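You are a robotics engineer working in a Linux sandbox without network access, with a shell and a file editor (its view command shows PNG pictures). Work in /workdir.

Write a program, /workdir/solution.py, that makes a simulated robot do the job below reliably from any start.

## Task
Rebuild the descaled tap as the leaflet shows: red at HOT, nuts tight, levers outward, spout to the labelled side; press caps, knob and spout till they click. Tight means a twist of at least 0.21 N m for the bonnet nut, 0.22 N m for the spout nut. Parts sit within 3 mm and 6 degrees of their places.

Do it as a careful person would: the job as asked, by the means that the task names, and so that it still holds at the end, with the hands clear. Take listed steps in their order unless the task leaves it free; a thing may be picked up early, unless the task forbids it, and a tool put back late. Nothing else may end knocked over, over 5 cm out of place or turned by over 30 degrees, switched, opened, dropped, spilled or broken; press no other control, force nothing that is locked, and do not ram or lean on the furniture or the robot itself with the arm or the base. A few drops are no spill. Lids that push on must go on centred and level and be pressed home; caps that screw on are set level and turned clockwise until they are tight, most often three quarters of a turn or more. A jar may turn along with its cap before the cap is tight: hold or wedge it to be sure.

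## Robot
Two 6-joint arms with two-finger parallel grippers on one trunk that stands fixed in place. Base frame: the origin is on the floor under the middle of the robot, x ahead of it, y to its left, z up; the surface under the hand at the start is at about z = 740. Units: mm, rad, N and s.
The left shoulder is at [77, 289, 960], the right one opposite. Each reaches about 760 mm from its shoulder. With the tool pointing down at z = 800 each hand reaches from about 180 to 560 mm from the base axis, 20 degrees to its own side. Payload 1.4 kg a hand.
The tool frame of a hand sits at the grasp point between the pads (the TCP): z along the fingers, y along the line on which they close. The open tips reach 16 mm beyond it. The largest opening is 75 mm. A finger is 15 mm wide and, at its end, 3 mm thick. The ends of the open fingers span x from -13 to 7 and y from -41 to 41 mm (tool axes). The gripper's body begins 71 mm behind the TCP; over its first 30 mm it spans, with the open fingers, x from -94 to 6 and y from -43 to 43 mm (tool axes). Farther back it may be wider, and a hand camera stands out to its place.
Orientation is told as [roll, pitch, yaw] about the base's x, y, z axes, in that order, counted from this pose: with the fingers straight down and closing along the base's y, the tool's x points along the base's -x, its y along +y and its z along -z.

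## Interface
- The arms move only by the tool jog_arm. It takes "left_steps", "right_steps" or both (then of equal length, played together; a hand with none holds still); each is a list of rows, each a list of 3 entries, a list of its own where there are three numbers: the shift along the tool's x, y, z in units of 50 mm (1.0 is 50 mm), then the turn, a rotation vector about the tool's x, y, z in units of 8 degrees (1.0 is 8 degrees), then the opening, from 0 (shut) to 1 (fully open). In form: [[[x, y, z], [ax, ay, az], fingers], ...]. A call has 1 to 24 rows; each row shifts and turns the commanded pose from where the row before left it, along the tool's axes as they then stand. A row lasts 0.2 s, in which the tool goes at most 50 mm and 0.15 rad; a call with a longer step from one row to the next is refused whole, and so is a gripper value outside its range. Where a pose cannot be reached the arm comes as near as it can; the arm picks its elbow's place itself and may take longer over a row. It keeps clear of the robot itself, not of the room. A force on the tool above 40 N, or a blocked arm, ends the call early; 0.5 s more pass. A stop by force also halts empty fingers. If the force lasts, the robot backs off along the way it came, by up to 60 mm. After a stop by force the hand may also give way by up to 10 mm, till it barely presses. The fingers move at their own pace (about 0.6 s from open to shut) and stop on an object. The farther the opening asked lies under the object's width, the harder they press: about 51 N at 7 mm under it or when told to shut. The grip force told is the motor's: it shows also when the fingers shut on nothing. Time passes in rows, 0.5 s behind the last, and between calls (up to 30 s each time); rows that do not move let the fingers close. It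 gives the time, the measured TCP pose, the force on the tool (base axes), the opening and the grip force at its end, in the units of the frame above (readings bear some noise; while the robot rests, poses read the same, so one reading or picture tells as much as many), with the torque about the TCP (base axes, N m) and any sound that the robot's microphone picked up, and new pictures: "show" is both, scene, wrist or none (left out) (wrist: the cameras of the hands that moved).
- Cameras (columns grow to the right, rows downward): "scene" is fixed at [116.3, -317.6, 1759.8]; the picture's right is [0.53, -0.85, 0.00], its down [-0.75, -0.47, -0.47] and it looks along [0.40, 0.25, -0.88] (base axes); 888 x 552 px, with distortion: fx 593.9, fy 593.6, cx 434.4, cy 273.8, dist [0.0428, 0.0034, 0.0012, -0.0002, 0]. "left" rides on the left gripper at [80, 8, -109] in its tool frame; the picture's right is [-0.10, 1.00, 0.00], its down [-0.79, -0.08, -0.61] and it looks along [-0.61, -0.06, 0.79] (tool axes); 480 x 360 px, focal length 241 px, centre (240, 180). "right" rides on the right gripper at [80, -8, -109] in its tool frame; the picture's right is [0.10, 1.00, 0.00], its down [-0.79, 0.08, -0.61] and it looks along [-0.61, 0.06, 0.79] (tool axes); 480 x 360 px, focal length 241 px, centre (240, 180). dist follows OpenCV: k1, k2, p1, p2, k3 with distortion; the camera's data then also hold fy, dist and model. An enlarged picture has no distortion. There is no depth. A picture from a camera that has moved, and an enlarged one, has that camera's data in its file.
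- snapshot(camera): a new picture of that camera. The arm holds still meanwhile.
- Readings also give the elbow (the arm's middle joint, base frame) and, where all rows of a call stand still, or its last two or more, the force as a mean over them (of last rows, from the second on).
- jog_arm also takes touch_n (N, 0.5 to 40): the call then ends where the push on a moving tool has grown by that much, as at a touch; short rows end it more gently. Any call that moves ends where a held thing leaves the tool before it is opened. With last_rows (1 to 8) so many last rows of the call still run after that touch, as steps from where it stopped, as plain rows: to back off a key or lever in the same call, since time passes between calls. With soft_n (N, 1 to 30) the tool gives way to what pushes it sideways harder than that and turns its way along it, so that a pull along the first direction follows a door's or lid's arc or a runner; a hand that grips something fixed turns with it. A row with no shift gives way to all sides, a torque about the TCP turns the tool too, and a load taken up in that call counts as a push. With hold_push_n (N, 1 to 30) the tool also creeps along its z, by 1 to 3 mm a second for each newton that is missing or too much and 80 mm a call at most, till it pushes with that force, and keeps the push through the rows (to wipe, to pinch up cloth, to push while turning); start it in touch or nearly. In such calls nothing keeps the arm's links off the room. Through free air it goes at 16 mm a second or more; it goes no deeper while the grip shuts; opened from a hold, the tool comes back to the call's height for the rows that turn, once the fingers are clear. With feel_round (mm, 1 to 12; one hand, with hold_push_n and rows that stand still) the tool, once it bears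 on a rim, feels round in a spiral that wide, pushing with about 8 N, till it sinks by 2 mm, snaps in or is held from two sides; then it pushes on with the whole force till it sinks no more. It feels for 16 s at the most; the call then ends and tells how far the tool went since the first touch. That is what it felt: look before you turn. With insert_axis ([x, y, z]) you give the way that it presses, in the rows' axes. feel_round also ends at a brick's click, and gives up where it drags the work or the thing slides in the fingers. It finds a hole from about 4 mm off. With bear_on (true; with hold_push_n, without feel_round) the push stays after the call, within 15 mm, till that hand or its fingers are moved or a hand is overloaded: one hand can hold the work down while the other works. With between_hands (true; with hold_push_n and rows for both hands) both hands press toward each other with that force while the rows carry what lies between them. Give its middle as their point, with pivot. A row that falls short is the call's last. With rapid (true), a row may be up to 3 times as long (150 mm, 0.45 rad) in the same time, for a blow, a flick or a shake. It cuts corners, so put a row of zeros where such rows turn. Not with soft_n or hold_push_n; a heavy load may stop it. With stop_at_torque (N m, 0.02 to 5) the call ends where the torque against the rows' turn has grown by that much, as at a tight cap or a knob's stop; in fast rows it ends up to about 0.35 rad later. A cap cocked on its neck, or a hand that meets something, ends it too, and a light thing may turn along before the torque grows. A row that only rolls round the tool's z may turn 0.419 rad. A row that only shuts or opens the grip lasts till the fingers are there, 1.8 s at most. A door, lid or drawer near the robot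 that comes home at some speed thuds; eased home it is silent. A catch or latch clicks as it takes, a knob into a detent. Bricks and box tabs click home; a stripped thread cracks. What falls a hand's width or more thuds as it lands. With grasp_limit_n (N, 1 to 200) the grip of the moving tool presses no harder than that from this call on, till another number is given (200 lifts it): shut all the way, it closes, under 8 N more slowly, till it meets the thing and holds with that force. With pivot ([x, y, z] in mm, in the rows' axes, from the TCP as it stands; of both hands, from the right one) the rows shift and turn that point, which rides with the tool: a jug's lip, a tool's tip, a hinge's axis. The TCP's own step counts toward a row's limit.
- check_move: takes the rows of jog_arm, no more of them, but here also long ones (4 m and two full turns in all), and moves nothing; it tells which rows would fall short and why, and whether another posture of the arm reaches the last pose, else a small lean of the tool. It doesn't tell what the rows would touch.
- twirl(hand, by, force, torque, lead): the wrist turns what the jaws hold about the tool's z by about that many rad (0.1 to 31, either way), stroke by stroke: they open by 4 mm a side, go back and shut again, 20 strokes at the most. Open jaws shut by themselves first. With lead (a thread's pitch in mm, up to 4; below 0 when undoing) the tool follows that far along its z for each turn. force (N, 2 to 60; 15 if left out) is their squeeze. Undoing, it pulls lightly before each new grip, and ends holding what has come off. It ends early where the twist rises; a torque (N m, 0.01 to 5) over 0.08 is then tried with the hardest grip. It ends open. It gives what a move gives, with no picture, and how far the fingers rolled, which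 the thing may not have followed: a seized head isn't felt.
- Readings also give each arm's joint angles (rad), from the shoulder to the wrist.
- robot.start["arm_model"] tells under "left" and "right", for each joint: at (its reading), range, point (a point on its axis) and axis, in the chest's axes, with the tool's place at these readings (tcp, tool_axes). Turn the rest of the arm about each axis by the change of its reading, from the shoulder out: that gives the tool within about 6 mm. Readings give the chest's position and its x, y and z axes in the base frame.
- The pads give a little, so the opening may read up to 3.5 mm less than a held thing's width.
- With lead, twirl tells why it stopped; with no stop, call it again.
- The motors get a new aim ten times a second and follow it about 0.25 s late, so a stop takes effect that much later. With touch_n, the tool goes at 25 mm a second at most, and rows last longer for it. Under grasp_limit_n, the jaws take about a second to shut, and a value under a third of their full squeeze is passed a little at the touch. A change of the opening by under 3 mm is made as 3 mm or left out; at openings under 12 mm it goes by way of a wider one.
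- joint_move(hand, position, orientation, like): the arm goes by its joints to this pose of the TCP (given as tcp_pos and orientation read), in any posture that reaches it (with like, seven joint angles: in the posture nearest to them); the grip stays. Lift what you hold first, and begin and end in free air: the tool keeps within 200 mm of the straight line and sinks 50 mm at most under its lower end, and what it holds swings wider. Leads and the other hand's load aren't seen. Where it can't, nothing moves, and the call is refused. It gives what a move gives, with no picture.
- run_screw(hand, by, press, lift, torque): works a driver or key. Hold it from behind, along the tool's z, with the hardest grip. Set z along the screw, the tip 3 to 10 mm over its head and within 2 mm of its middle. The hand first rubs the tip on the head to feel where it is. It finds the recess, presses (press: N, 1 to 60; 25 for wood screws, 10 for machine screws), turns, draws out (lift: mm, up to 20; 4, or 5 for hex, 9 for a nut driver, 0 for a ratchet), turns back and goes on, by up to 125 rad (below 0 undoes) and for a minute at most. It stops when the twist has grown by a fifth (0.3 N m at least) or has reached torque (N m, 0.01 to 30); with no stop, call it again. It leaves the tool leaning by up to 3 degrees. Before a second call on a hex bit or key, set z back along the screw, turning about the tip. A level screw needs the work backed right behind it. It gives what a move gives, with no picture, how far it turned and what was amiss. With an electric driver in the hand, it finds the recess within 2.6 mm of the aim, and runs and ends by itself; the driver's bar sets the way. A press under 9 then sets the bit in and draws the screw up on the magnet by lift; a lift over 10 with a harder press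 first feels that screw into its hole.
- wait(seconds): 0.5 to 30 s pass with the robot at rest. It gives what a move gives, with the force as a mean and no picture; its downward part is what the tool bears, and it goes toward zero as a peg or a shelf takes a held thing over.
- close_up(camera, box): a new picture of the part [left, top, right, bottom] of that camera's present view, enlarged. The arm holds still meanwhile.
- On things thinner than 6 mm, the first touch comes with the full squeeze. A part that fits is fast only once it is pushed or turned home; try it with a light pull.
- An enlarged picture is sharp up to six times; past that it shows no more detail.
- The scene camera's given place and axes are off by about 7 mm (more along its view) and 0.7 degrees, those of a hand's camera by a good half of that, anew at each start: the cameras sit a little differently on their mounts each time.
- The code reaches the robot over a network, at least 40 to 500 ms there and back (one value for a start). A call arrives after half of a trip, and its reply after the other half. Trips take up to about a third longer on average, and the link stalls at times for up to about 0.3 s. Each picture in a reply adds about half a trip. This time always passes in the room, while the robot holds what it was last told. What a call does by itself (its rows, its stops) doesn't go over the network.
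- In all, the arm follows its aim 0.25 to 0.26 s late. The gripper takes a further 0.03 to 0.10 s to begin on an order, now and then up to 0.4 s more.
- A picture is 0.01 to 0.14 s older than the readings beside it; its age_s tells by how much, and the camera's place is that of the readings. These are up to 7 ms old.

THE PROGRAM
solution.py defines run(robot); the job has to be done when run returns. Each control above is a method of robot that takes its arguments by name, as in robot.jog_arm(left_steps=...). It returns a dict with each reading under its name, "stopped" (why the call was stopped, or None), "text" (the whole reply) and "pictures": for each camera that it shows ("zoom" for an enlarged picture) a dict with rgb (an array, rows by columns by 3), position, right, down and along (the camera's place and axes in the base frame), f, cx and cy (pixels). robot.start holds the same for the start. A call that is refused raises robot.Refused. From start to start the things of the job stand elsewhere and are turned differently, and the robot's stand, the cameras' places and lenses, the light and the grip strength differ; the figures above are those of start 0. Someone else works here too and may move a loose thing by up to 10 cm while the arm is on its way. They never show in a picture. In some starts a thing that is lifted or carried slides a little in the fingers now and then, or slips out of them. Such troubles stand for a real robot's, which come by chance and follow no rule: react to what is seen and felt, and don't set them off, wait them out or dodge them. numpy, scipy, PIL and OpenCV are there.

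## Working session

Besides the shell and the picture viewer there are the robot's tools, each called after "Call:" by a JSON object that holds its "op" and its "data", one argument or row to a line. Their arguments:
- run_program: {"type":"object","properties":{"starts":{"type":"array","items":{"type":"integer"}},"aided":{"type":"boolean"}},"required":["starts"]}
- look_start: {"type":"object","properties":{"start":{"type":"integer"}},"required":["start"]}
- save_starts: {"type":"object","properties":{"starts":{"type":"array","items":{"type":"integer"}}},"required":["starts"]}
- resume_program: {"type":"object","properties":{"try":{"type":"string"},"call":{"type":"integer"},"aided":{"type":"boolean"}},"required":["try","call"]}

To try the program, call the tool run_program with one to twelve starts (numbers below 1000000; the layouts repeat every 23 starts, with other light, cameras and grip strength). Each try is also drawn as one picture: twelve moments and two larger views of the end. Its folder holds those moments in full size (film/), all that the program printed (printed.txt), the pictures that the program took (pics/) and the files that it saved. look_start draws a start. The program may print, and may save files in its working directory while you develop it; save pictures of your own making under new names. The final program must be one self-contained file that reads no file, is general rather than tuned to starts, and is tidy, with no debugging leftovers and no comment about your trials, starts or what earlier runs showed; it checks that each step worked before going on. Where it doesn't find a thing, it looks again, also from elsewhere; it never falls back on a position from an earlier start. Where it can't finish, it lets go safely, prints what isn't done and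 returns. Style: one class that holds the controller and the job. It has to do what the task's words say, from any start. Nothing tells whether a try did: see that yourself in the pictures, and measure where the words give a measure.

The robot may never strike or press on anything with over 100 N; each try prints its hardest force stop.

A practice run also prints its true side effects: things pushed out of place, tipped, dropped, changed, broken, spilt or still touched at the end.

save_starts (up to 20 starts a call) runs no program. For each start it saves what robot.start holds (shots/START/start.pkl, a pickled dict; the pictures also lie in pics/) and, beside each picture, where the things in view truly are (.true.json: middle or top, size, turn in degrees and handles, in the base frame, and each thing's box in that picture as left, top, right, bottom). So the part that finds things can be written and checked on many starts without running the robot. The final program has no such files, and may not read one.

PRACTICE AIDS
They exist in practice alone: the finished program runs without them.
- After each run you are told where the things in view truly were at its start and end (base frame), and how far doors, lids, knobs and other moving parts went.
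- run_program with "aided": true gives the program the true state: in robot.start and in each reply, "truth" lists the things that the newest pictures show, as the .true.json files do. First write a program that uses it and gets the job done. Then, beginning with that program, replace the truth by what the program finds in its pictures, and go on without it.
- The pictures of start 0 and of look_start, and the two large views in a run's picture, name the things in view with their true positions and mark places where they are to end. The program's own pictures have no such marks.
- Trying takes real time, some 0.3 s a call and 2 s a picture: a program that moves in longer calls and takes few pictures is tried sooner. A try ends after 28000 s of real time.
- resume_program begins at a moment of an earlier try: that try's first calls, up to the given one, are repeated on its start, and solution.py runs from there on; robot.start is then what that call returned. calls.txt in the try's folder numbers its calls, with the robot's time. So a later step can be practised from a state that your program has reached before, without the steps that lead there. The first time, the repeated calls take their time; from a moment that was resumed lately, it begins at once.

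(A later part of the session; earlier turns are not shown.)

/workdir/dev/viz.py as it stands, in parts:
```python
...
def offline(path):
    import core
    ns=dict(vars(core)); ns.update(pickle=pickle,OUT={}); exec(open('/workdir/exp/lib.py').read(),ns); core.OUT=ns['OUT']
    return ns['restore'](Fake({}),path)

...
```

```bash
cd /workdir && cat > dev/sum.py <<'E'
import sys,re
for run in sys.argv[1:]:
    print('---',run); out=[]; prev=0
    for l in open(run+'/trace.txt'):
        if l.startswith('##'): w=l.split(); out.append('[%s %s%s'%(w[1][:4],[x for x in w if x in('left','right')][0][0],'+' if 'relay' in l else '')+']')
        elif l.startswith('== checkpoint') and l.split()[2][0] not in 'hf': w=l.split(); out.append('%s@%s/%ds'%(w[2],w[4],float(w[6])-prev)); prev=float(w[6])
        elif l.startswith('== checkpoint f'): out.append(l.split()[2])
        elif l[0] not in ' =#' and not l.startswith('Not done'): out.append('\n  !! '+l.strip()[:110]+' ')
    print(' '.join(out))
E
python3 dev/sum.py runs/050_start{0,1,2,5,6,7}
```

```text
--- runs/050_start0
cal@105/331s [ring l] 0@152/95s [ring r] 1@192/77s [ring r] 2@225/59s [seal r] 3@322/162s [wash r] 
  !! washer: it is not where it was  f327 [wash l] 4@375/131s [wash r] 5@416/93s [cart l] 6@470/89s [cart l] 7@520/87s [bonn l+] [bonn r] 8@714/462s [bonn l+] [bonn r] 9@888/422s [spou r] 10@1028/329s [bell r] 
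  !! bell: it does not line up  f1160 [bell r] 
  !! bell: it does not line up  f1320 [bell r] 
  !! bell: it is not where it was  f1330 [bell r] 
  !! bell: it does not go on  f1889 [bell r] 
  !! bell: it is not where it was  f1899 
  !! bell: it cannot be found  f2298 
  !! bell: it cannot be found  f2696 
  !! Stopped: the bell could not be fitted. 
--- runs/050_start1
cal@105/295s [ring r] 
  !! ring: it is not where it was  f108 [ring r] 0@156/92s [ring r] 1@195/58s [ring r] 2@232/52s [seal r] 3@395/206s [wash r] 4@434/74s [wash r] 5@470/66s [cart l] 6@524/73s [cart l] 7@579/75s [bonn r] 
  !! bonnet nut: it is not where it was  f585 [bonn r] 8@748/376s [bonn l+] [bonn r] 9@937/400s [spou r] 
  !! spout nut: the arm stopped: stopped in row 7 (right hand): the held thing left the tool; the commanded pose is  f950 
  !! spout nut: it cannot be found  f1256 
  !! spout nut: it cannot be found  f1562 
  !! spout nut: it cannot be found  f1867 
  !! spout nut: it cannot be found  f2173 
  !! spout nut: it cannot be found  f2477 
  !! spout nut: it cannot be found  f2782 
  !! Stopped: the spout nut could not be fitted. 
--- runs/050_start2
cal@104/283s [ring r] 0@146/56s [ring r] 1@182/51s [ring r] 2@238/75s [seal r] 
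  !! seal: the arm stopped: stopped in row 5 (right hand): the force on the tool passed its limit at 54 N (the read  f335 [seal r] 3@400/198s [wash r] 4@445/77s [wash r] 5@479/63s [cart l] 6@545/78s [cart l] 7@615/88s [bonn r] 
  !! bonnet nut: it is not where it was  f621 [bonn l+] 
  !! bonnet nut: the arm stopped: stopped in row 9 (left hand): the held thing left the tool; the commanded pose is  f642 [bonn r] 
  !! bonnet nut: a pose is out of reach  f667 
  !! Traceback (most recent call last):  
  !! AttributeError: 'NoneType' object has no attribute 'held' 
--- runs/050_start5
cal@105/322s [ring l] 0@151/87s [ring r] 1@188/72s [ring r] 2@222/56s [seal r] 3@340/185s [wash r] 4@405/125s [wash r] 5@455/101s [cart l] 6@529/116s [cart l] 7@587/89s [bonn r] 8@740/367s [bonn l+] [bonn r] 9@916/426s [spou r] 10@1080/350s [bell r] 11@1181/159s [bell r] 12@1247/104s [leve r] 
  !! lever: the fingers missed it  f1265 [leve r] 13@1326/134s [leve r+] [leve r] 14@1414/178s [cap r] 15@1493/137s [cap r] 16@1541/87s [rod l] 17@1606/94s [knob r] 18@1675/114s [spou l] 19@1786/199s 
  !! The tap is rebuilt. 
--- runs/050_start6
cal@104/310s [ring r] 0@152/73s [ring r] 1@204/82s [ring r] 2@244/63s [seal r] 3@377/193s [wash r] 4@411/71s [wash r] 5@457/91s [cart l] 6@514/85s [cart l] 7@575/89s [bonn r] 8@743/374s [bonn l+] [bonn r] 9@927/405s [spou r] 10@1078/327s [bell r] 11@1142/99s [bell r] 12@1199/83s [leve r] 13@1242/73s 
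  !! lever: no grip reaches it  f1242 
  !! lever: no grip reaches it  f1242 
  !! lever: no grip reaches it  f1242 
  !! lever: no grip reaches it  f1242 
  !! lever: no grip reaches it  f1242 
  !! lever: no grip reaches it  f1242 
  !! lever: no grip reaches it  f1242 
  !! Stopped: the lever could not be fitted. 
--- runs/050_start7
cal@104/306s [ring l] 0@163/101s [ring r] 1@206/75s [ring r] 2@242/52s [seal r] 3@423/244s [wash r] 4@458/70s [wash r] 5@495/74s [cart l] 6@564/99s [cart l] 7@616/75s [bonn r] 8@777/351s [bonn l+] [bonn r] 9@962/411s [spou r] 10@1109/312s [bell r] 11@1171/89s [bell r] 12@1236/92s [leve r] 13@1272/59s [leve r+] [leve r] 14@1346/145s [cap r] 15@1402/89s [cap r] 16@1460/97s [rod l] 17@1532/97s [knob r] 18@1590/87s [spou l] 19@1687/170s 
  !! The tap is rebuilt. 
```

```bash
cd /workdir && cat > dev/tr.sh <<'E'
#!/bin/bash
# tr.sh RUN FROMTAG TOTAG
awk -v a="checkpoint $2 " -v b="checkpoint $3 " 'index($0,a){f=1} f{print} f&&index($0,b){exit}' runs/$1/trace.txt | sed 's/  */ /g' | cut -c1-${4:-130}
E
chmod +x dev/tr.sh; dev/tr.sh 050_start0 10 f1160 | head -70
```

```text
== checkpoint 10 call 1028 t 2342.9
## bell right tilt 26 yaw 0 31 call 1028
 take 1 [ 469.28 -295.15 738.44] [-1.78 -1.03 38.59 -0.02 0.19 -0.28]
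 take 0.35 [ 467.18 -294.05 740. ] [ 1.63 -0.87 11.22 -0. 0.1 -0.1 ]
 take 0.07 [ 467.17 -293.36 739.81] [-0.19 -0.93 1.67 -0. 0.24 0.01]
 settled [-0.08 0.29 0.1 0.56 0.3 0.3 ]
 width 45.6 40.6
 held cam [-0.19 -1.74 -2.11] grip change [ 0.53 0.14 0.83 -0.02 -0.47 -0. ] [0.83]
 line_up 120 h 12.4 [ 2.3 0.81 -8.39 0.01 -0.03 0.11]
 held cam [ 0.33 -2.52 -2.37] grip change [ 0.05 0.13 -0.05 0.12 0.04 0. ] [0.86]
 line_up 120 h 4.5 [-0.49 0.77 -0. 0.44 0.26 0.04]
 held cam [-1.11 -3.01 -0.74] grip change [ 1.42 0.9 -0.45 0.2 -0.45 -0. ] [0.68 0.62]
 line_up 120 h 5.7 [-0.14 -0.05 -0. 0.09 0.82 0.05]
 dip lead 27 left 4.1 [-2. -0.4 1.1]
 dip lead 31 left -1.5 [-1.4 -0.8 0.5]
 held cam [-0.28 -2.03 -1.3 ] grip change [-1.41 -0.63 0.45 0.06 0.57 0. ] [0.86]
 gate 120 at -7.8 [-1.66 0.04 0. -1.38 0.78 -0. ]
 line_up 88 h 24.2 [ 2.53 0.5 -20.17 0.78 -1.3 0.1 ]
 held cam [-0.53 -1.81 -1.94] grip change [-0.21 -0.37 0.09 -0.34 0.07 -0. ] [0.86]
 line_up 88 h 2.4 [-0.11 0.2 -0. 1.03 0.49 0.07]
 dip lead 27 left -1.1 [-3.4 -1.4 0.1]
 held cam [-0.57 -1.88 -1.44] grip change [ 0.26 0.4 -0.16 0.31 0.04 0. ] [0.85]
 gate 88 at -7.4 [-1.21 -0.67 0. -1.32 -0.19 -0. ]
 line_up 61 h 19.6 [ 2.35 1.37 -15.64 1.19 -0.46 0.08]
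 held cam [ 0.22 -2.03 -3.35] grip change [-0.35 -0.56 0.25 -0.27 -0.16 -0. ] [0.86]
 line_up 61 h 2.9 [-0.07 0.3 -0. 0.43 -0.04 -0.57]
 dip lead 27 left 2.6 [-1.7 -1.5 0.5]
 dip lead 31 left 1.1 [-2.7 -1.9 0.5]
 held cam [ 0.56 -2.36 -2.32] grip change [ 0.02 0.04 -0.09 -0.06 0.09 -0. ] [0.89]
 gate 61 at -1.6 [-0.42 -0.34 0. -1.12 0.3 -0. ]
 held cam [ 0.24 -2.47 -4.05] grip change [-0.03 -0.1 0.17 0.13 -0.23 0. ] [0.87]
 line_up 61 h 4.1 [ 2.84 1.8 -0. 0.95 -0.92 -0.59]
 held cam [ 0.24 -2.35 -3.24] grip change [ 0.01 0.08 -0.05 -0. 0.1 0. ] [0.86]
 line_up 61 h 5.3 [ 1.01 0.49 -0. 0.61 -0.48 -0.5 ]
 held cam [ 0.37 -2.15 -3.09] grip change [ 0.01 -0.01 -0.01 -0.01 -0.01 -0. ] [0.86]
 line_up 61 h 5.4 [ 0.92 0.6 -0. 0.69 -0.42 -0.56]
 held cam [ 0.44 -2.19 -2.96] grip change [-0.02 -0.01 0.01 -0. 0.03 0. ] [0.88]
 line_up 61 h 5.7 [ 0.85 0.74 -0. 0.72 -0.44 -0.53]
 held cam [ 0.31 -2.2 -2.88] grip change [ 0.05 0.05 -0.02 0.04 -0.03 0. ] [0.86]
 line_up 61 h 5.8 [ 1.01 0.6 -0. 0.56 -0.47 -0.5 ]
 held cam [ 0.02 -1.95 -2.98] grip change [-0.03 -0.01 0.02 0.01 -0.01 0. ] [0.86]
 line_up 61 h 5.9 [ 1.14 0.59 -0. 0.48 -0.53 -0.55]
 held cam [ 0.25 -2.07 -3.29] grip change [-0.01 -0.02 0.01 0. -0.01 -0. ] [0.88]
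 line_up 61 h 6.2 [ 0.77 0.93 -0. 0.65 -0.37 -0.5 ]
 held cam [ 0.01 -2.01 -3.43] grip change [ 0.02 0.03 -0. 0.04 -0.04 0. ] [0.86]
 line_up 61 h 6.3 [ 1.08 0.72 -0. 0.46 -0.43 -0.63]
 held cam [ 0.07 -2.08 -3.43] grip change [-0.03 -0.01 0.02 0.01 0.01 0. ] [0.87]
 line_up 61 h 6.5 [ 1.05 0.8 -0. 0.43 -0.41 -0.54]
 held cam [ 0.03 -2.14 -3.3 ] grip change [ 0.01 -0. -0.02 -0.03 0.04 0. ] [0.87]
 line_up 61 h 6.8 [ 1.14 0.8 -0. 0.41 -0.4 -0.6 ]
 held cam [ 0.56 -2.39 -3.47] grip change [-0. 0. 0.03 0.04 -0.03 0. ] [0.88]
 line_up 61 h 7.0 [ 1.06 0.91 -0. 0.41 -0.31 -0.54]
 held cam [ 0.09 -1.93 -3.4 ] grip change [-0. -0.01 -0. -0.02 -0.01 -0. ] [0.87]
 line_up 61 h 7.1 [ 0.7 0.18 -3.13 0.3 -0.47 -0.51]
 held cam [ 0.15 -2.13 -3.52] grip change [ 0. 0.01 -0.05 -0.06 0.09 0. ] [0.87]
bell: it does not line up
== checkpoint f1160 call 1160 t 2558.3
```

```bash
cd /workdir && dev/tr.sh 050_start1 9 f950 | head -40; grep -c found runs/050_start1/trace.txt; dev/tr.sh 050_start1 f950 f1256 | head -20; echo ======; dev/tr.sh 050_start2 7 f667 | head -60
```

```text
== checkpoint 9 call 937 t 1770.3
## spout nut right tilt 14 yaw -19 39 call 937
 take 1 [ 493.23 -447.22 740.86] [-3.31 -5.6 37.49 -0.14 0.06 -1.26]
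 take 0.35 [ 493.59 -447.23 740.89] [-1.78 -2.29 13.89 -0.1 0.05 -0.35]
 take 0.07 [ 493.65 -446.56 740.93] [-1.4 -1.29 1.84 0.01 0.13 -0.24]
 settled [-0.27 -0.39 0.36 0.83 -0.3 -0.43]
 width 35.1 33.8
 [950] jog_arm stopped in row 7 (right hand): the held thing left the tool; the commanded pose is now the measured one []
spout nut: the arm stopped: stopped in row 7 (right hand): the held thing left the tool; the commanded pose is now the measured on
== checkpoint f950 call 950 t 1794.9
27
== checkpoint f950 call 950 t 1794.9
spout nut: it cannot be found
== checkpoint f1256 call 1256 t 2522.6
======
== checkpoint 7 call 615 t 973.7
## bonnet nut right tilt 44 yaw 11 61 call 615
bonnet nut: it is not where it was
== checkpoint f621 call 621 t 997.6
 found bonnet nut [465.7 175.4 738.4] -19 1.78
## bonnet nut left relay tilt 14 yaw -27 -30 call 630
 take 1 [447.63 290.4 739.15] [-2.64 3.13 36.7 0.43 0.28 1.52]
 take 0.35 [447.36 288.52 739.85] [-0.53 1.39 12.31 0.04 0.17 -0.03]
 take 0.07 [447.19 288.61 740.01] [-0.94 -0.08 1.59 0.05 0.29 0.17]
 settled [ 0.51 0.29 -0.18 -0.15 0.05 0.16]
 width 31.4 40.5
 [642] jog_arm stopped in row 9 (left hand): the held thing left the tool; the commanded pose is now the measured one []
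bonnet nut: the arm stopped: stopped in row 9 (left hand): the held thing left the tool; the commanded pose is now the measured on
== checkpoint f642 call 642 t 1046.0
 found bonnet nut [419.2 256.4 738.4] -24 1.57
## bonnet nut right tilt 44 yaw 66 61 call 647
 take 1 [427.07 261.68 743.91] [-10.28 -4.56 33.06 -0.08 0.01 2.38]
 take 0.35 [425.95 262.77 745.76] [-0.66 0.77 12.06 0.04 -0.08 -0. ]
 take 0.07 [424.16 259.48 746.38] [ 0.53 2.67 1.28 -0.26 0.35 -1.9 ]
 settled [-1.76 -0.05 2.31 -2. -0.2 -0.35]
 width 31.4 39.8
bonnet nut: a pose is out of reach
== checkpoint f667 call 667 t 1097.1
```

```bash
cd /workdir && dev/tr.sh 050_start2 2 f335 | grep -v "dip lead" | tail -42; dev/tr.sh 050_start2 f335 3 | head -14
```

```text
 held cam [-1.34 -0.49 -1.55] grip change [ 0.9 0.58 0.59 -0.1 -0.34 0. ] [0.96]
 line_up 80 h 14.3 [ 0.76 -0.89 -10.34 0.19 1. -0.21]
 held cam [-0.27 -1.86 -3.17] grip change [-0.18 0.01 0.15 0.35 0.27 0. ] [0.96]
 line_up 80 h 2.2 [-0.7 1.47 -0. 0.93 0.05 -0.07]
 held cam [-0.85 -1.32 -3.26] grip change [ 0.01 -0.03 0. -0.03 0.04 -0. ] [0.95]
 line_up 80 h 2.3 [ 0.07 -0.26 -0. 0.51 0. -0.08]
== checkpoint h276 call 276 t 532.9
 placed [ -0.35 0.2 11.67 -11.33 -2.31 22.75] [0.98]
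 placed [ -0.23 0.12 11.68 -11.52 -1.84 22.8 ] [0.99]
 aim [ 2.87 -1.37 0. ] -4.8219507408830395
 placed [ -0.29 0.12 11.67 -11.43 -1.8 22.8 ] [0.99]
 aim [-0.19 0.56 0. ] -5.221898017586227
 bear 2 [-1.8 -0.4 2.1]
 placed [ -0.19 0.15 11.5 -11.01 -1.83 22.8 ] [0.99]
 bear 5 [-0.6 -0.1 4.5]
 placed [-0.45 0.4 10.21 -2.75 -0.79 22.63] [0.99]
 placed [-0.58 0.37 10.17 -2.16 -0.61 22.63] [0.98]
 placed [-0.54 0.41 10.14 -1.97 -0.33 22.64] [0.98]
 aim [1.65 4.21 0. ] -6.79069914902081
 placed [-0.55 0.42 10.16 -2.14 -0.55 22.63] [0.97]
 aim [ 1.9 -0.33 0. ] -8.901303384548015
 placed [-0.55 0.43 10.17 -2.19 -0.55 22.63] [0.99]
 aim [ 0.63 -0.63 -0. ] -9.315655876452041
 bear 2 [-1.3 -0.9 2.5]
 tip at 10.2
 bear 5 [-4.9 -3.2 5.3]
 tip at 10.2
 bear 8 [-3. -0.8 7.4]
 tip at 10.0
 bear 11 [-2. -1.8 10.5]
 tip at 8.6
 bear 15 [-4.1 -1.5 15.6]
 tip at 6.9
 bear 19 [-2.2 -1.1 19.7]
 tip at 6.5
 bear 23 [-5.2 -2.8 24.6]
 tip at 6.2
 bear 27 [-0.1 -0.2 28. ]
 tip at 4.2
 [335] jog_arm stopped in row 5 (right hand): the force on the tool passed its limit at 54 N (the readings are from after the stop
seal: the arm stopped: stopped in row 5 (right hand): the force on the tool passed its limit at 54 N (the readings are from after 
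== checkpoint f335 call 335 t 591.1
== checkpoint f335 call 335 t 591.1
## seal right tilt 14 yaw 23 23 call 338
 take 1 [ 516.63 -101.5 808.51] [-0.38 -0.54 35.27 -0.25 1.31 -0.11]
 take 0.35 [ 516.73 -101.14 810.29] [-0.6 -0.96 8.21 -0.06 0.79 -0.07]
 take 0.07 [ 516.14 -100.77 810.22] [ 0.22 -1.41 -0.59 -0.19 -0.09 -0.08]
 settled [ 0.4 -0.3 0.2 0.53 0.01 -0.13]
 width 24.0 19.6
 held cam [-0.86 -0.13 -1.63] grip change [ 0.92 0.7 -4.35 1.17 -0.88 -0. ] [0.97]
 line_up 80 h 3.8 [ 1.86 0.54 -0. -0.54 0.7 -0.21]
 held cam [-1.16 -0.38 -3.07] grip change [-0.01 0.01 0.03 0.06 0.01 -0. ] [0.97]
 line_up 80 h 3.7 [ 0.61 0.38 -0. -0.97 0.98 -0.22]
 held cam [-1.17 -0.64 -2.92] grip change [ 0.08 0.08 -0.1 0.17 -0.06 -0. ] [0.99]
 line_up 80 h 3.9 [-0.32 0.02 -0. -1.16 1.29 -0.19]
 dip lead 27 left 8.0 [-2.2 -0.1 0.6]
```

```bash
cd /workdir && python3 - <<'E'
import pickle,numpy as np
for run,h,a,b in(('050_start1','right',946,953),('050_start2','left',638,645)):
    L=pickle.load(open('runs/%s/log.pkl'%run,'rb'))
    for e in L['log'][a:b]:
        r=e['reply']
        if h+'_tcp_pos' in r: print(e['n'],e['name'],r['t'],len(e['args'].get(h+'_steps',[])),r[h+'_tcp_pos'],r[h+'_width'],r[h+'_grasp_force'],[l for l in r['text'].split('\n') if 'heard' in l or 'left the' in l][:2], np.round([x[0][2]*50 for x in e['args'].get(h+'_steps',[])],1) if r['stopped'] else '')
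    print()
E
grep -h "grip change" runs/050_start*/trace.txt | sed 's/.*grip change \[//; s/\].*//' | awk '{d=sqrt($1*$1+$2*$2+$3*$3); r=sqrt($4*$4+$5*$5); if(d>3.5||r>4)print}' | head -20; ls runs/050_start1/film
```

```text
947 jog_arm 1788.0 5 [481.1, -458.2, 768.2] 50.3 0.1 [] 
948 jog_arm 1790.1 3 [480.7, -458.8, 768.3] 35.1 33.8 [] 
949 jog_arm 1792.3 8 [480.8, -458.4, 807.4] 35.1 33.9 [] 
950 jog_arm 1794.9 16 [481.6, -458.5, 910.9] 0.0 21.1 ['stopped in row 7 (right hand): the held thing left the tool; the commanded pose is now the measured one'] [-15.4 -15.9 -15.9 -15.9 -15.8 -15.8 -15.8  18.5   8.6   0.7   0.9   1.1
   1.3   1.5   1.7   1.9]
951 joint_move 1795.7 0 [481.7, -458.1, 909.9] 0.0 21.4 [] 
952 jog_arm 1797.4 3 [481.7, -458.1, 909.9] 51.4 0.0 [] 
953 jog_arm 1799.8 9 [482.2, -458.0, 950.7] 51.4 0.0 [] 

639 jog_arm 1040.5 5 [459.1, 290.4, 758.1] 48.0 0.0 [] 
640 jog_arm 1042.1 5 [458.3, 290.2, 756.7] 48.0 0.2 [] 
641 jog_arm 1043.8 3 [458.5, 290.2, 756.8] 31.4 40.5 [] 
642 jog_arm 1046.0 9 [459.6, 290.7, 798.8] 11.5 0.2 ['stopped in row 9 (left hand): the held thing left the tool; the commanded pose is now the measured one'] [-19.3  -5.6  -5.6  -5.6  -5.6  -5.6  -2.8  -2.8   0. ]
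643 joint_move 1046.8 0 [459.4, 290.7, 798.3] 0.0 21.0 [] 
644 jog_arm 1048.4 3 [459.4, 290.8, 798.3] 48.3 0.0 [] 
645 jog_arm 1050.7 9 [459.3, 290.9, 838.8] 48.3 0.1 [] 

 4.74  2.65  1.35  0.47 -1.52 -0.  
 0.92  0.7  -4.35  1.17 -0.88 -0.  
 1.01  4.17 -0.48  0.21 -0.56 -0.15
-3.15 -1.95  1.78 -0.82  0.76  0.  
-3.41  2.02  0.72 -0.76 -0.21  0.  
-3.33 -1.59  3.73  0.27 -0.4   0.  
-3.14  2.51  0.66  1.29  1.49  0.  
 3.47 -4.8   0.08 -0.73  0.84  0.  
-3.16 -1.43  4.51  0.2  -0.31  0.  
 2.86 -2.84  0.18  2.05 -0.92 -0.3 
 1.14 -3.76  0.41 -4.59 -1.13 -0.31
00_0s.png
01_105s.png
02_302s.png
03_575s.png
04_982s.png
05_1496s.png
06_2274s.png
07_2951s.png
08_3633s.png
09_4245s.png
10_5219s.png
11_6160s.png
```

```bash
cd /workdir && cat src/b_tap.py; sed -n '/^def lathe/,/^def block/p;/^def skin/,/^def project/p;/^def outline/,/^def nearest_edges/p' src/b_solids.py; cd dev && python3 - <<'E'
from viz import *
b=offline('/workdir/runs/050_start1/ck_9.pkl'); print(b.right.limits, b.right.at, b.right.points)
E
```

```text
# --------------------------------------------------------------------------------------------------------------- models
# The tap's frame stands on the table under the middle post, with -x toward the labels.

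SIDE_POST = 76.0
GUIDE = 33.0


def tap_solids():
    solids = board(58, 130, 30.3, 2.5) + [block([-42, -95, 30], [42, 95, 49.5])]
    for side in (1, -1):
        corners = [(-58.1, side * y, z) for y, z in ((56, 9.7), (96, 9.7), (96, 23.7), (56, 23.7), (56, 9.7))]
        solids += [block([0, 0, 0], [1, 1, 1], zip(corners, corners[1:])),
                   lathe([(0, 49), (4.2, 49), (4.2, 50), (0, 50)], frame([-32, side * 61, 0]), rims=[2]),
                   lathe([(0, 50), (12.8, 50), (12.8, 79.6), (12.6, 80), (9.9, 80), (8.7, 78.9), (8.7, 58), (0, 58)],
                         frame([0, side * SIDE_POST, 0]), rims=[3, 5])]
    return solids + [
        lathe([(0, 50), (12.8, 50), (12.8, 66), (8.8, 66), (8.8, 79.3), (8.3, 80), (6, 80), (5.05, 79), (5.05, 58), (0, 58)],
              rims=[2, 4, 7]),
        lathe([(0, 50), (6.75, 50), (6.75, 68), (4, 68), (3.15, 67.2), (3.15, 50)], frame([GUIDE, 0, 0]), rims=[2, 4])]


def rack_solids():
    return board(22, 110, 38, 1)
def lathe(profile, pose=np.eye(4), sides=0, rims=None, bends=()):
    """A body of revolution.  The (r, z) profile runs up the outside; with sides, its widest part is a prism.  Of its
    corners, the rims always show as edges and the bends only as outline."""
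    profile = np.array(profile, float)
    widest, low, high = profile[:, 0].max(), profile[:, 1].min(), profile[:, 1].max()
    section = np.zeros((int(10 * (high - low)) + 5, int(10 * widest) + 5), np.uint8)
    cv2.fillPoly(section, [np.round(10 * (profile - [0, low]) + [0, 2]).astype(np.int32)], 1)
    section = cv2.erode(section, np.ones((3, 3), np.uint8)) > 0
    angles = (np.arange(sides + 1) + 0.5) * 2 * np.pi / max(sides, 1)
    corners = np.column_stack([np.cos(angles), np.sin(angles)]) * widest / np.cos(np.pi / max(sides, 3))
    fixed = [np.zeros((0, 6))]
    for r, z in profile if rims is None else profile[rims]:
        if sides and r == widest:
            fixed += [segment([*a, z], [*b, z]) for a, b in zip(corners, corners[1:])]
        elif r > 0:
            fixed.append(circle(r, z))
    walls = [(a, b) for a, b in zip(profile, profile[1:]) if b[1] - a[1] > 2]

    def edges(eye):
        found = list(fixed)
        for i in bends:
            ring = circle(*profile[i])
            ray = eye - ring[:, :3]
            outward = (ray[:, :2] * ring[:, :2]).sum(1) / profile[i, 0]
            below, above = (dz * outward - dr * ray[:, 2] for dr, dz in np.diff(profile[i - 1:i + 2], axis=0))
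            found.append(ring[below * above < 0])
        for (r0, z0), (r1, z1) in walls:
            if sides and r0 == r1 == widest:
                found += [segment([*a, z0], [*a, z1]) for a in corners[1:]]
                continue
            cosine = (r0 + (r1 - r0) / (z1 - z0) * (eye[2] - z0)) / max(np.hypot(*eye[:2]), 1e-6)
            for sign in (1, -1) if abs(cosine) < 0.95 else ():
                angle = np.arctan2(eye[1], eye[0]) + sign * np.arccos(cosine)
                way = np.array([np.cos(angle), np.sin(angle)])
                found.append(segment([*(r0 * way), z0], [*(r1 * way), z1], 1.5))
        return np.vstack(found)

    def inside(p):
        r = np.hypot(p[..., 0], p[..., 1])
        if sides:
            flat = r * np.cos(wrap(np.arctan2(p[..., 1], p[..., 0]), 2 * np.pi / sides))
            r = np.maximum(flat, np.minimum(r, widest - 1))
        return section[np.clip(10 * (p[..., 2] - low) + 2.5, 0, len(section) - 1).astype(int),
                       np.minimum(10 * r + 0.5, section.shape[1] - 1).astype(int)]

    reach = 1.16 * widest
    levels = np.vstack([np.linspace(a, b, int(norm(b - a) / 6) + 2) for a, b in zip(profile, profile[1:])])
    skin = np.vstack([circle(r * (reach / widest if sides else 1), z)[::2, :3] for r, z in levels])
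    return Record(pose=pose, edges=edges, inside=inside, skin=thinned(skin), low=np.array([-reach, -reach, low]),
                  high=np.array([reach, reach, high]))


def rod(start, end, radius):
    """A cylinder of which only the flanks show."""
    way = np.array(end, float) - start
    rotation = Rotation.align_vectors([way], [UP])[0].as_matrix()
    return lathe([(0, 0), (radius, 0), (radius, norm(way)), (0, norm(way))], frame(start, rotation), rims=[])


def block(low, high, lines=()):
def skin(body):
    return np.vstack([apply(body.pose @ solid.pose, solid.skin) for solid in body.solids])


def finger_thickness(z):
    return np.interp(z, [-62, -15, 14], [27, 8, 2.3])


def fingers(width):
    """The gripper at an opening, in the tool's frame."""
    def inside(p):
        x, y, z = p[..., 0], np.abs(p[..., 1]) - width / 2, p[..., 2]
        return (x < 8) & (x > 0.925 * (z - 14) - 7.5) & (z < 15.5) & (y > 0.2) & (y < finger_thickness(z) + 1.5)

    half = max(46, width / 2 + 32)
    return [Record(pose=np.eye(4), inside=inside, low=np.array([-80, low, -64]), high=np.array([8, low + 30, 16]))
            for low in (width / 2, -width / 2 - 30)] + [block([-94, -half, -100], [14, half, -64])]


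def gripper_gap(points, narrow, wide):
    """How near points in the tool's frame come to the hand, while its opening goes from narrow to wide."""
    def outside(*excess):
        excess = np.array(excess)
        return (np.linalg.norm(np.maximum(excess, 0), axis=0) + np.minimum(excess.max(0), 0)).min(initial=200)

    x, y, z = points[:, 0], np.abs(points[:, 1]), points[:, 2]
    return min(outside(np.maximum(x - 7, 0.73 * (0.925 * (z - 16) - 6 - x)), np.maximum(z - 16, -71 - z),
                       np.maximum(narrow / 2 - y, y - wide / 2 - finger_thickness(z))),
               outside(np.maximum(x - 8, -94 - x), y - max(48, wide / 2 + 30), np.maximum(z + 64, -105 - z)),
               outside(np.hypot(x + 44, y) - 52, np.maximum(z + 100, -280 - z)),
               outside(np.maximum(x - 80, -x), y - 20, np.abs(z + 122) - 18),
               outside(np.linalg.norm(points - CAMERA_BODY, axis=1) - CAMERA_RADIUS))


def fingertips(width):
    """The outline of the fingertips as the hand's camera sees it, in the tool's frame."""
    edges = []
    for side in (1, -1):
        for start, end, spacing in (((6, 0, 14.2), (-5, 0, 14.2), 1), ((-7, 0, 13.1), (-26.4, 0, -7.8), 2),
                                    ((7, 2.5, 13.2), (7, 7.8, -13.8), 2), ((7, 0.3, 14.2), (7, 2, 14.2), 0.2)):
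            edges.append(segment(*((np.array(p) + [0, width / 2, 0]) * [1, side, 1] for p in (start, end)), spacing))
    return np.vstack(edges)


def hidden(points, eye, bodies):
    """Which points the bodies hide from the eye."""
    result = np.zeros(len(points), bool)
    for body in bodies:
        for solid in body.solids:
            local = inverse(body.pose @ solid.pose)
            start = apply(local, points)
            ray = apply(local, eye) - start
            ray[np.abs(ray) < 1e-9] = 1e-9
            a, b = (solid.low - start) / ray, (solid.high - start) / ray
            near, far = np.maximum(np.minimum(a, b).max(1), 0), np.minimum(np.maximum(a, b).min(1), 1)
            hit = np.flatnonzero((near < far) & ~result)
            if len(hit):
                steps = near[hit, None] + (far - near)[hit, None] * np.linspace(0.02, 0.98, 32)
                result[hit] = solid.inside(start[hit, None] + ray[hit, None] * steps[..., None]).any(1)
    return result


# ------------------------------------------------------------------------------------------------------------- pictures

def project(view, points):
def outline(view, bodies, others=(), margin=3):
    """The edges of the bodies that show in a view, when the other bodies stand there too."""
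    eye, edges = view.pose[:3, 3], []
    for body in bodies:
        for solid in body.solids:
            pose = body.pose @ solid.pose
            edges.append(move_edges(pose, solid.edges(apply(inverse(pose), eye))))
    edges = np.vstack(edges)
    edges = edges[in_picture(view, project(view, edges[:, :3]), margin)]
    return edges[~hidden(edges[:, :3], eye, [*bodies, *others])]


def edge_maps(view, blur):
    """How much each pixel looks like an edge, for eight directions of its normal."""
    blur = max(1.0, round(2 * blur) / 2)
    if blur not in view.maps:
        gx, gy = (cv2.Sobel(view.image, cv2.CV_32F, *way) / 8 for way in ((1, 0), (0, 1)))
        across = [np.linalg.norm(gx * np.cos(a) + gy * np.sin(a), axis=2) for a in np.arange(8, dtype='f') * np.pi / 8]
        maps = [np.maximum(across[i] - 1.5 * across[(i + 4) % 8] - view.noise, 0) for i in range(8)]
        view.maps[blur] = np.stack([cv2.GaussianBlur(m / (m + 3), (0, 0), blur) for m in maps]) * np.hypot(1, blur / 1.5)
        view.maps[blur][:, [0, -1]] = view.maps[blur][:, :, [0, -1]] = 0
    return view.maps[blur]


def rate(view, edges, motions, blur):
    """How well the edges match the picture after each of the motions."""
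    maps = edge_maps(view, blur)
    normal = normals(view, edges)
    direction = np.round(np.arctan2(normal[:, 1], normal[:, 0]) / np.pi * 8).astype(int) % 8
    moved = edges[:, :3] @ motions[:, :3, :3].transpose(0, 2, 1) + motions[:, None, :3, 3]
    pixels = np.clip(project(view, moved) + 0.5, 0, [maps.shape[2] - 1, maps.shape[1] - 1]).astype(int)
    return maps[direction, pixels[..., 1], pixels[..., 0]].mean(1)


def colour_at(view, points):
    """The logarithm of the colour that most of these points have in a view."""
    pixels = project(view, points)
    pixels = np.round(pixels[in_picture(view, pixels)]).astype(int)
    return np.log(np.median(view.rgb[pixels[:, 1], pixels[:, 0]], axis=0) + 3) if len(pixels) else np.zeros(3)


def warmth(view, points):
    red, _, blue = colour_at(view, points)
    return red - blue


def tint(view, body, others):
    """The colour of a body against that of the table round it."""
    points, eye = skin(body), view.pose[:3, 3]
    around = apply(body.pose, circle(np.abs(body.solids[0].high[:2]).max() + 7, 0)[:, :3])
    return colour_at(view, points[~hidden(points, eye, [body, *others])]) - colour_at(view, around)


def nearest_edges(view, pixels, normal, reach):
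[[-2.58  3.02]
 [-1.54  2.06]
 [ 0.03  3.05]
 [-1.54  1.54]
 [ 0.03  3.11]
 [-2.06  2.06]] [0.47 0.15 1.63 1.35 1.56 0.46] [[  59.88 -300.22  919.1 ]
 [  77.68 -291.03  960.  ]
 [ 112.99 -272.95 1221.  ]
 [ 337.34 -157.83 1228.4 ]
 [ 373.14 -139.55 1154.8 ]
 [ 338.24 -157.04 1119.1 ]]
```

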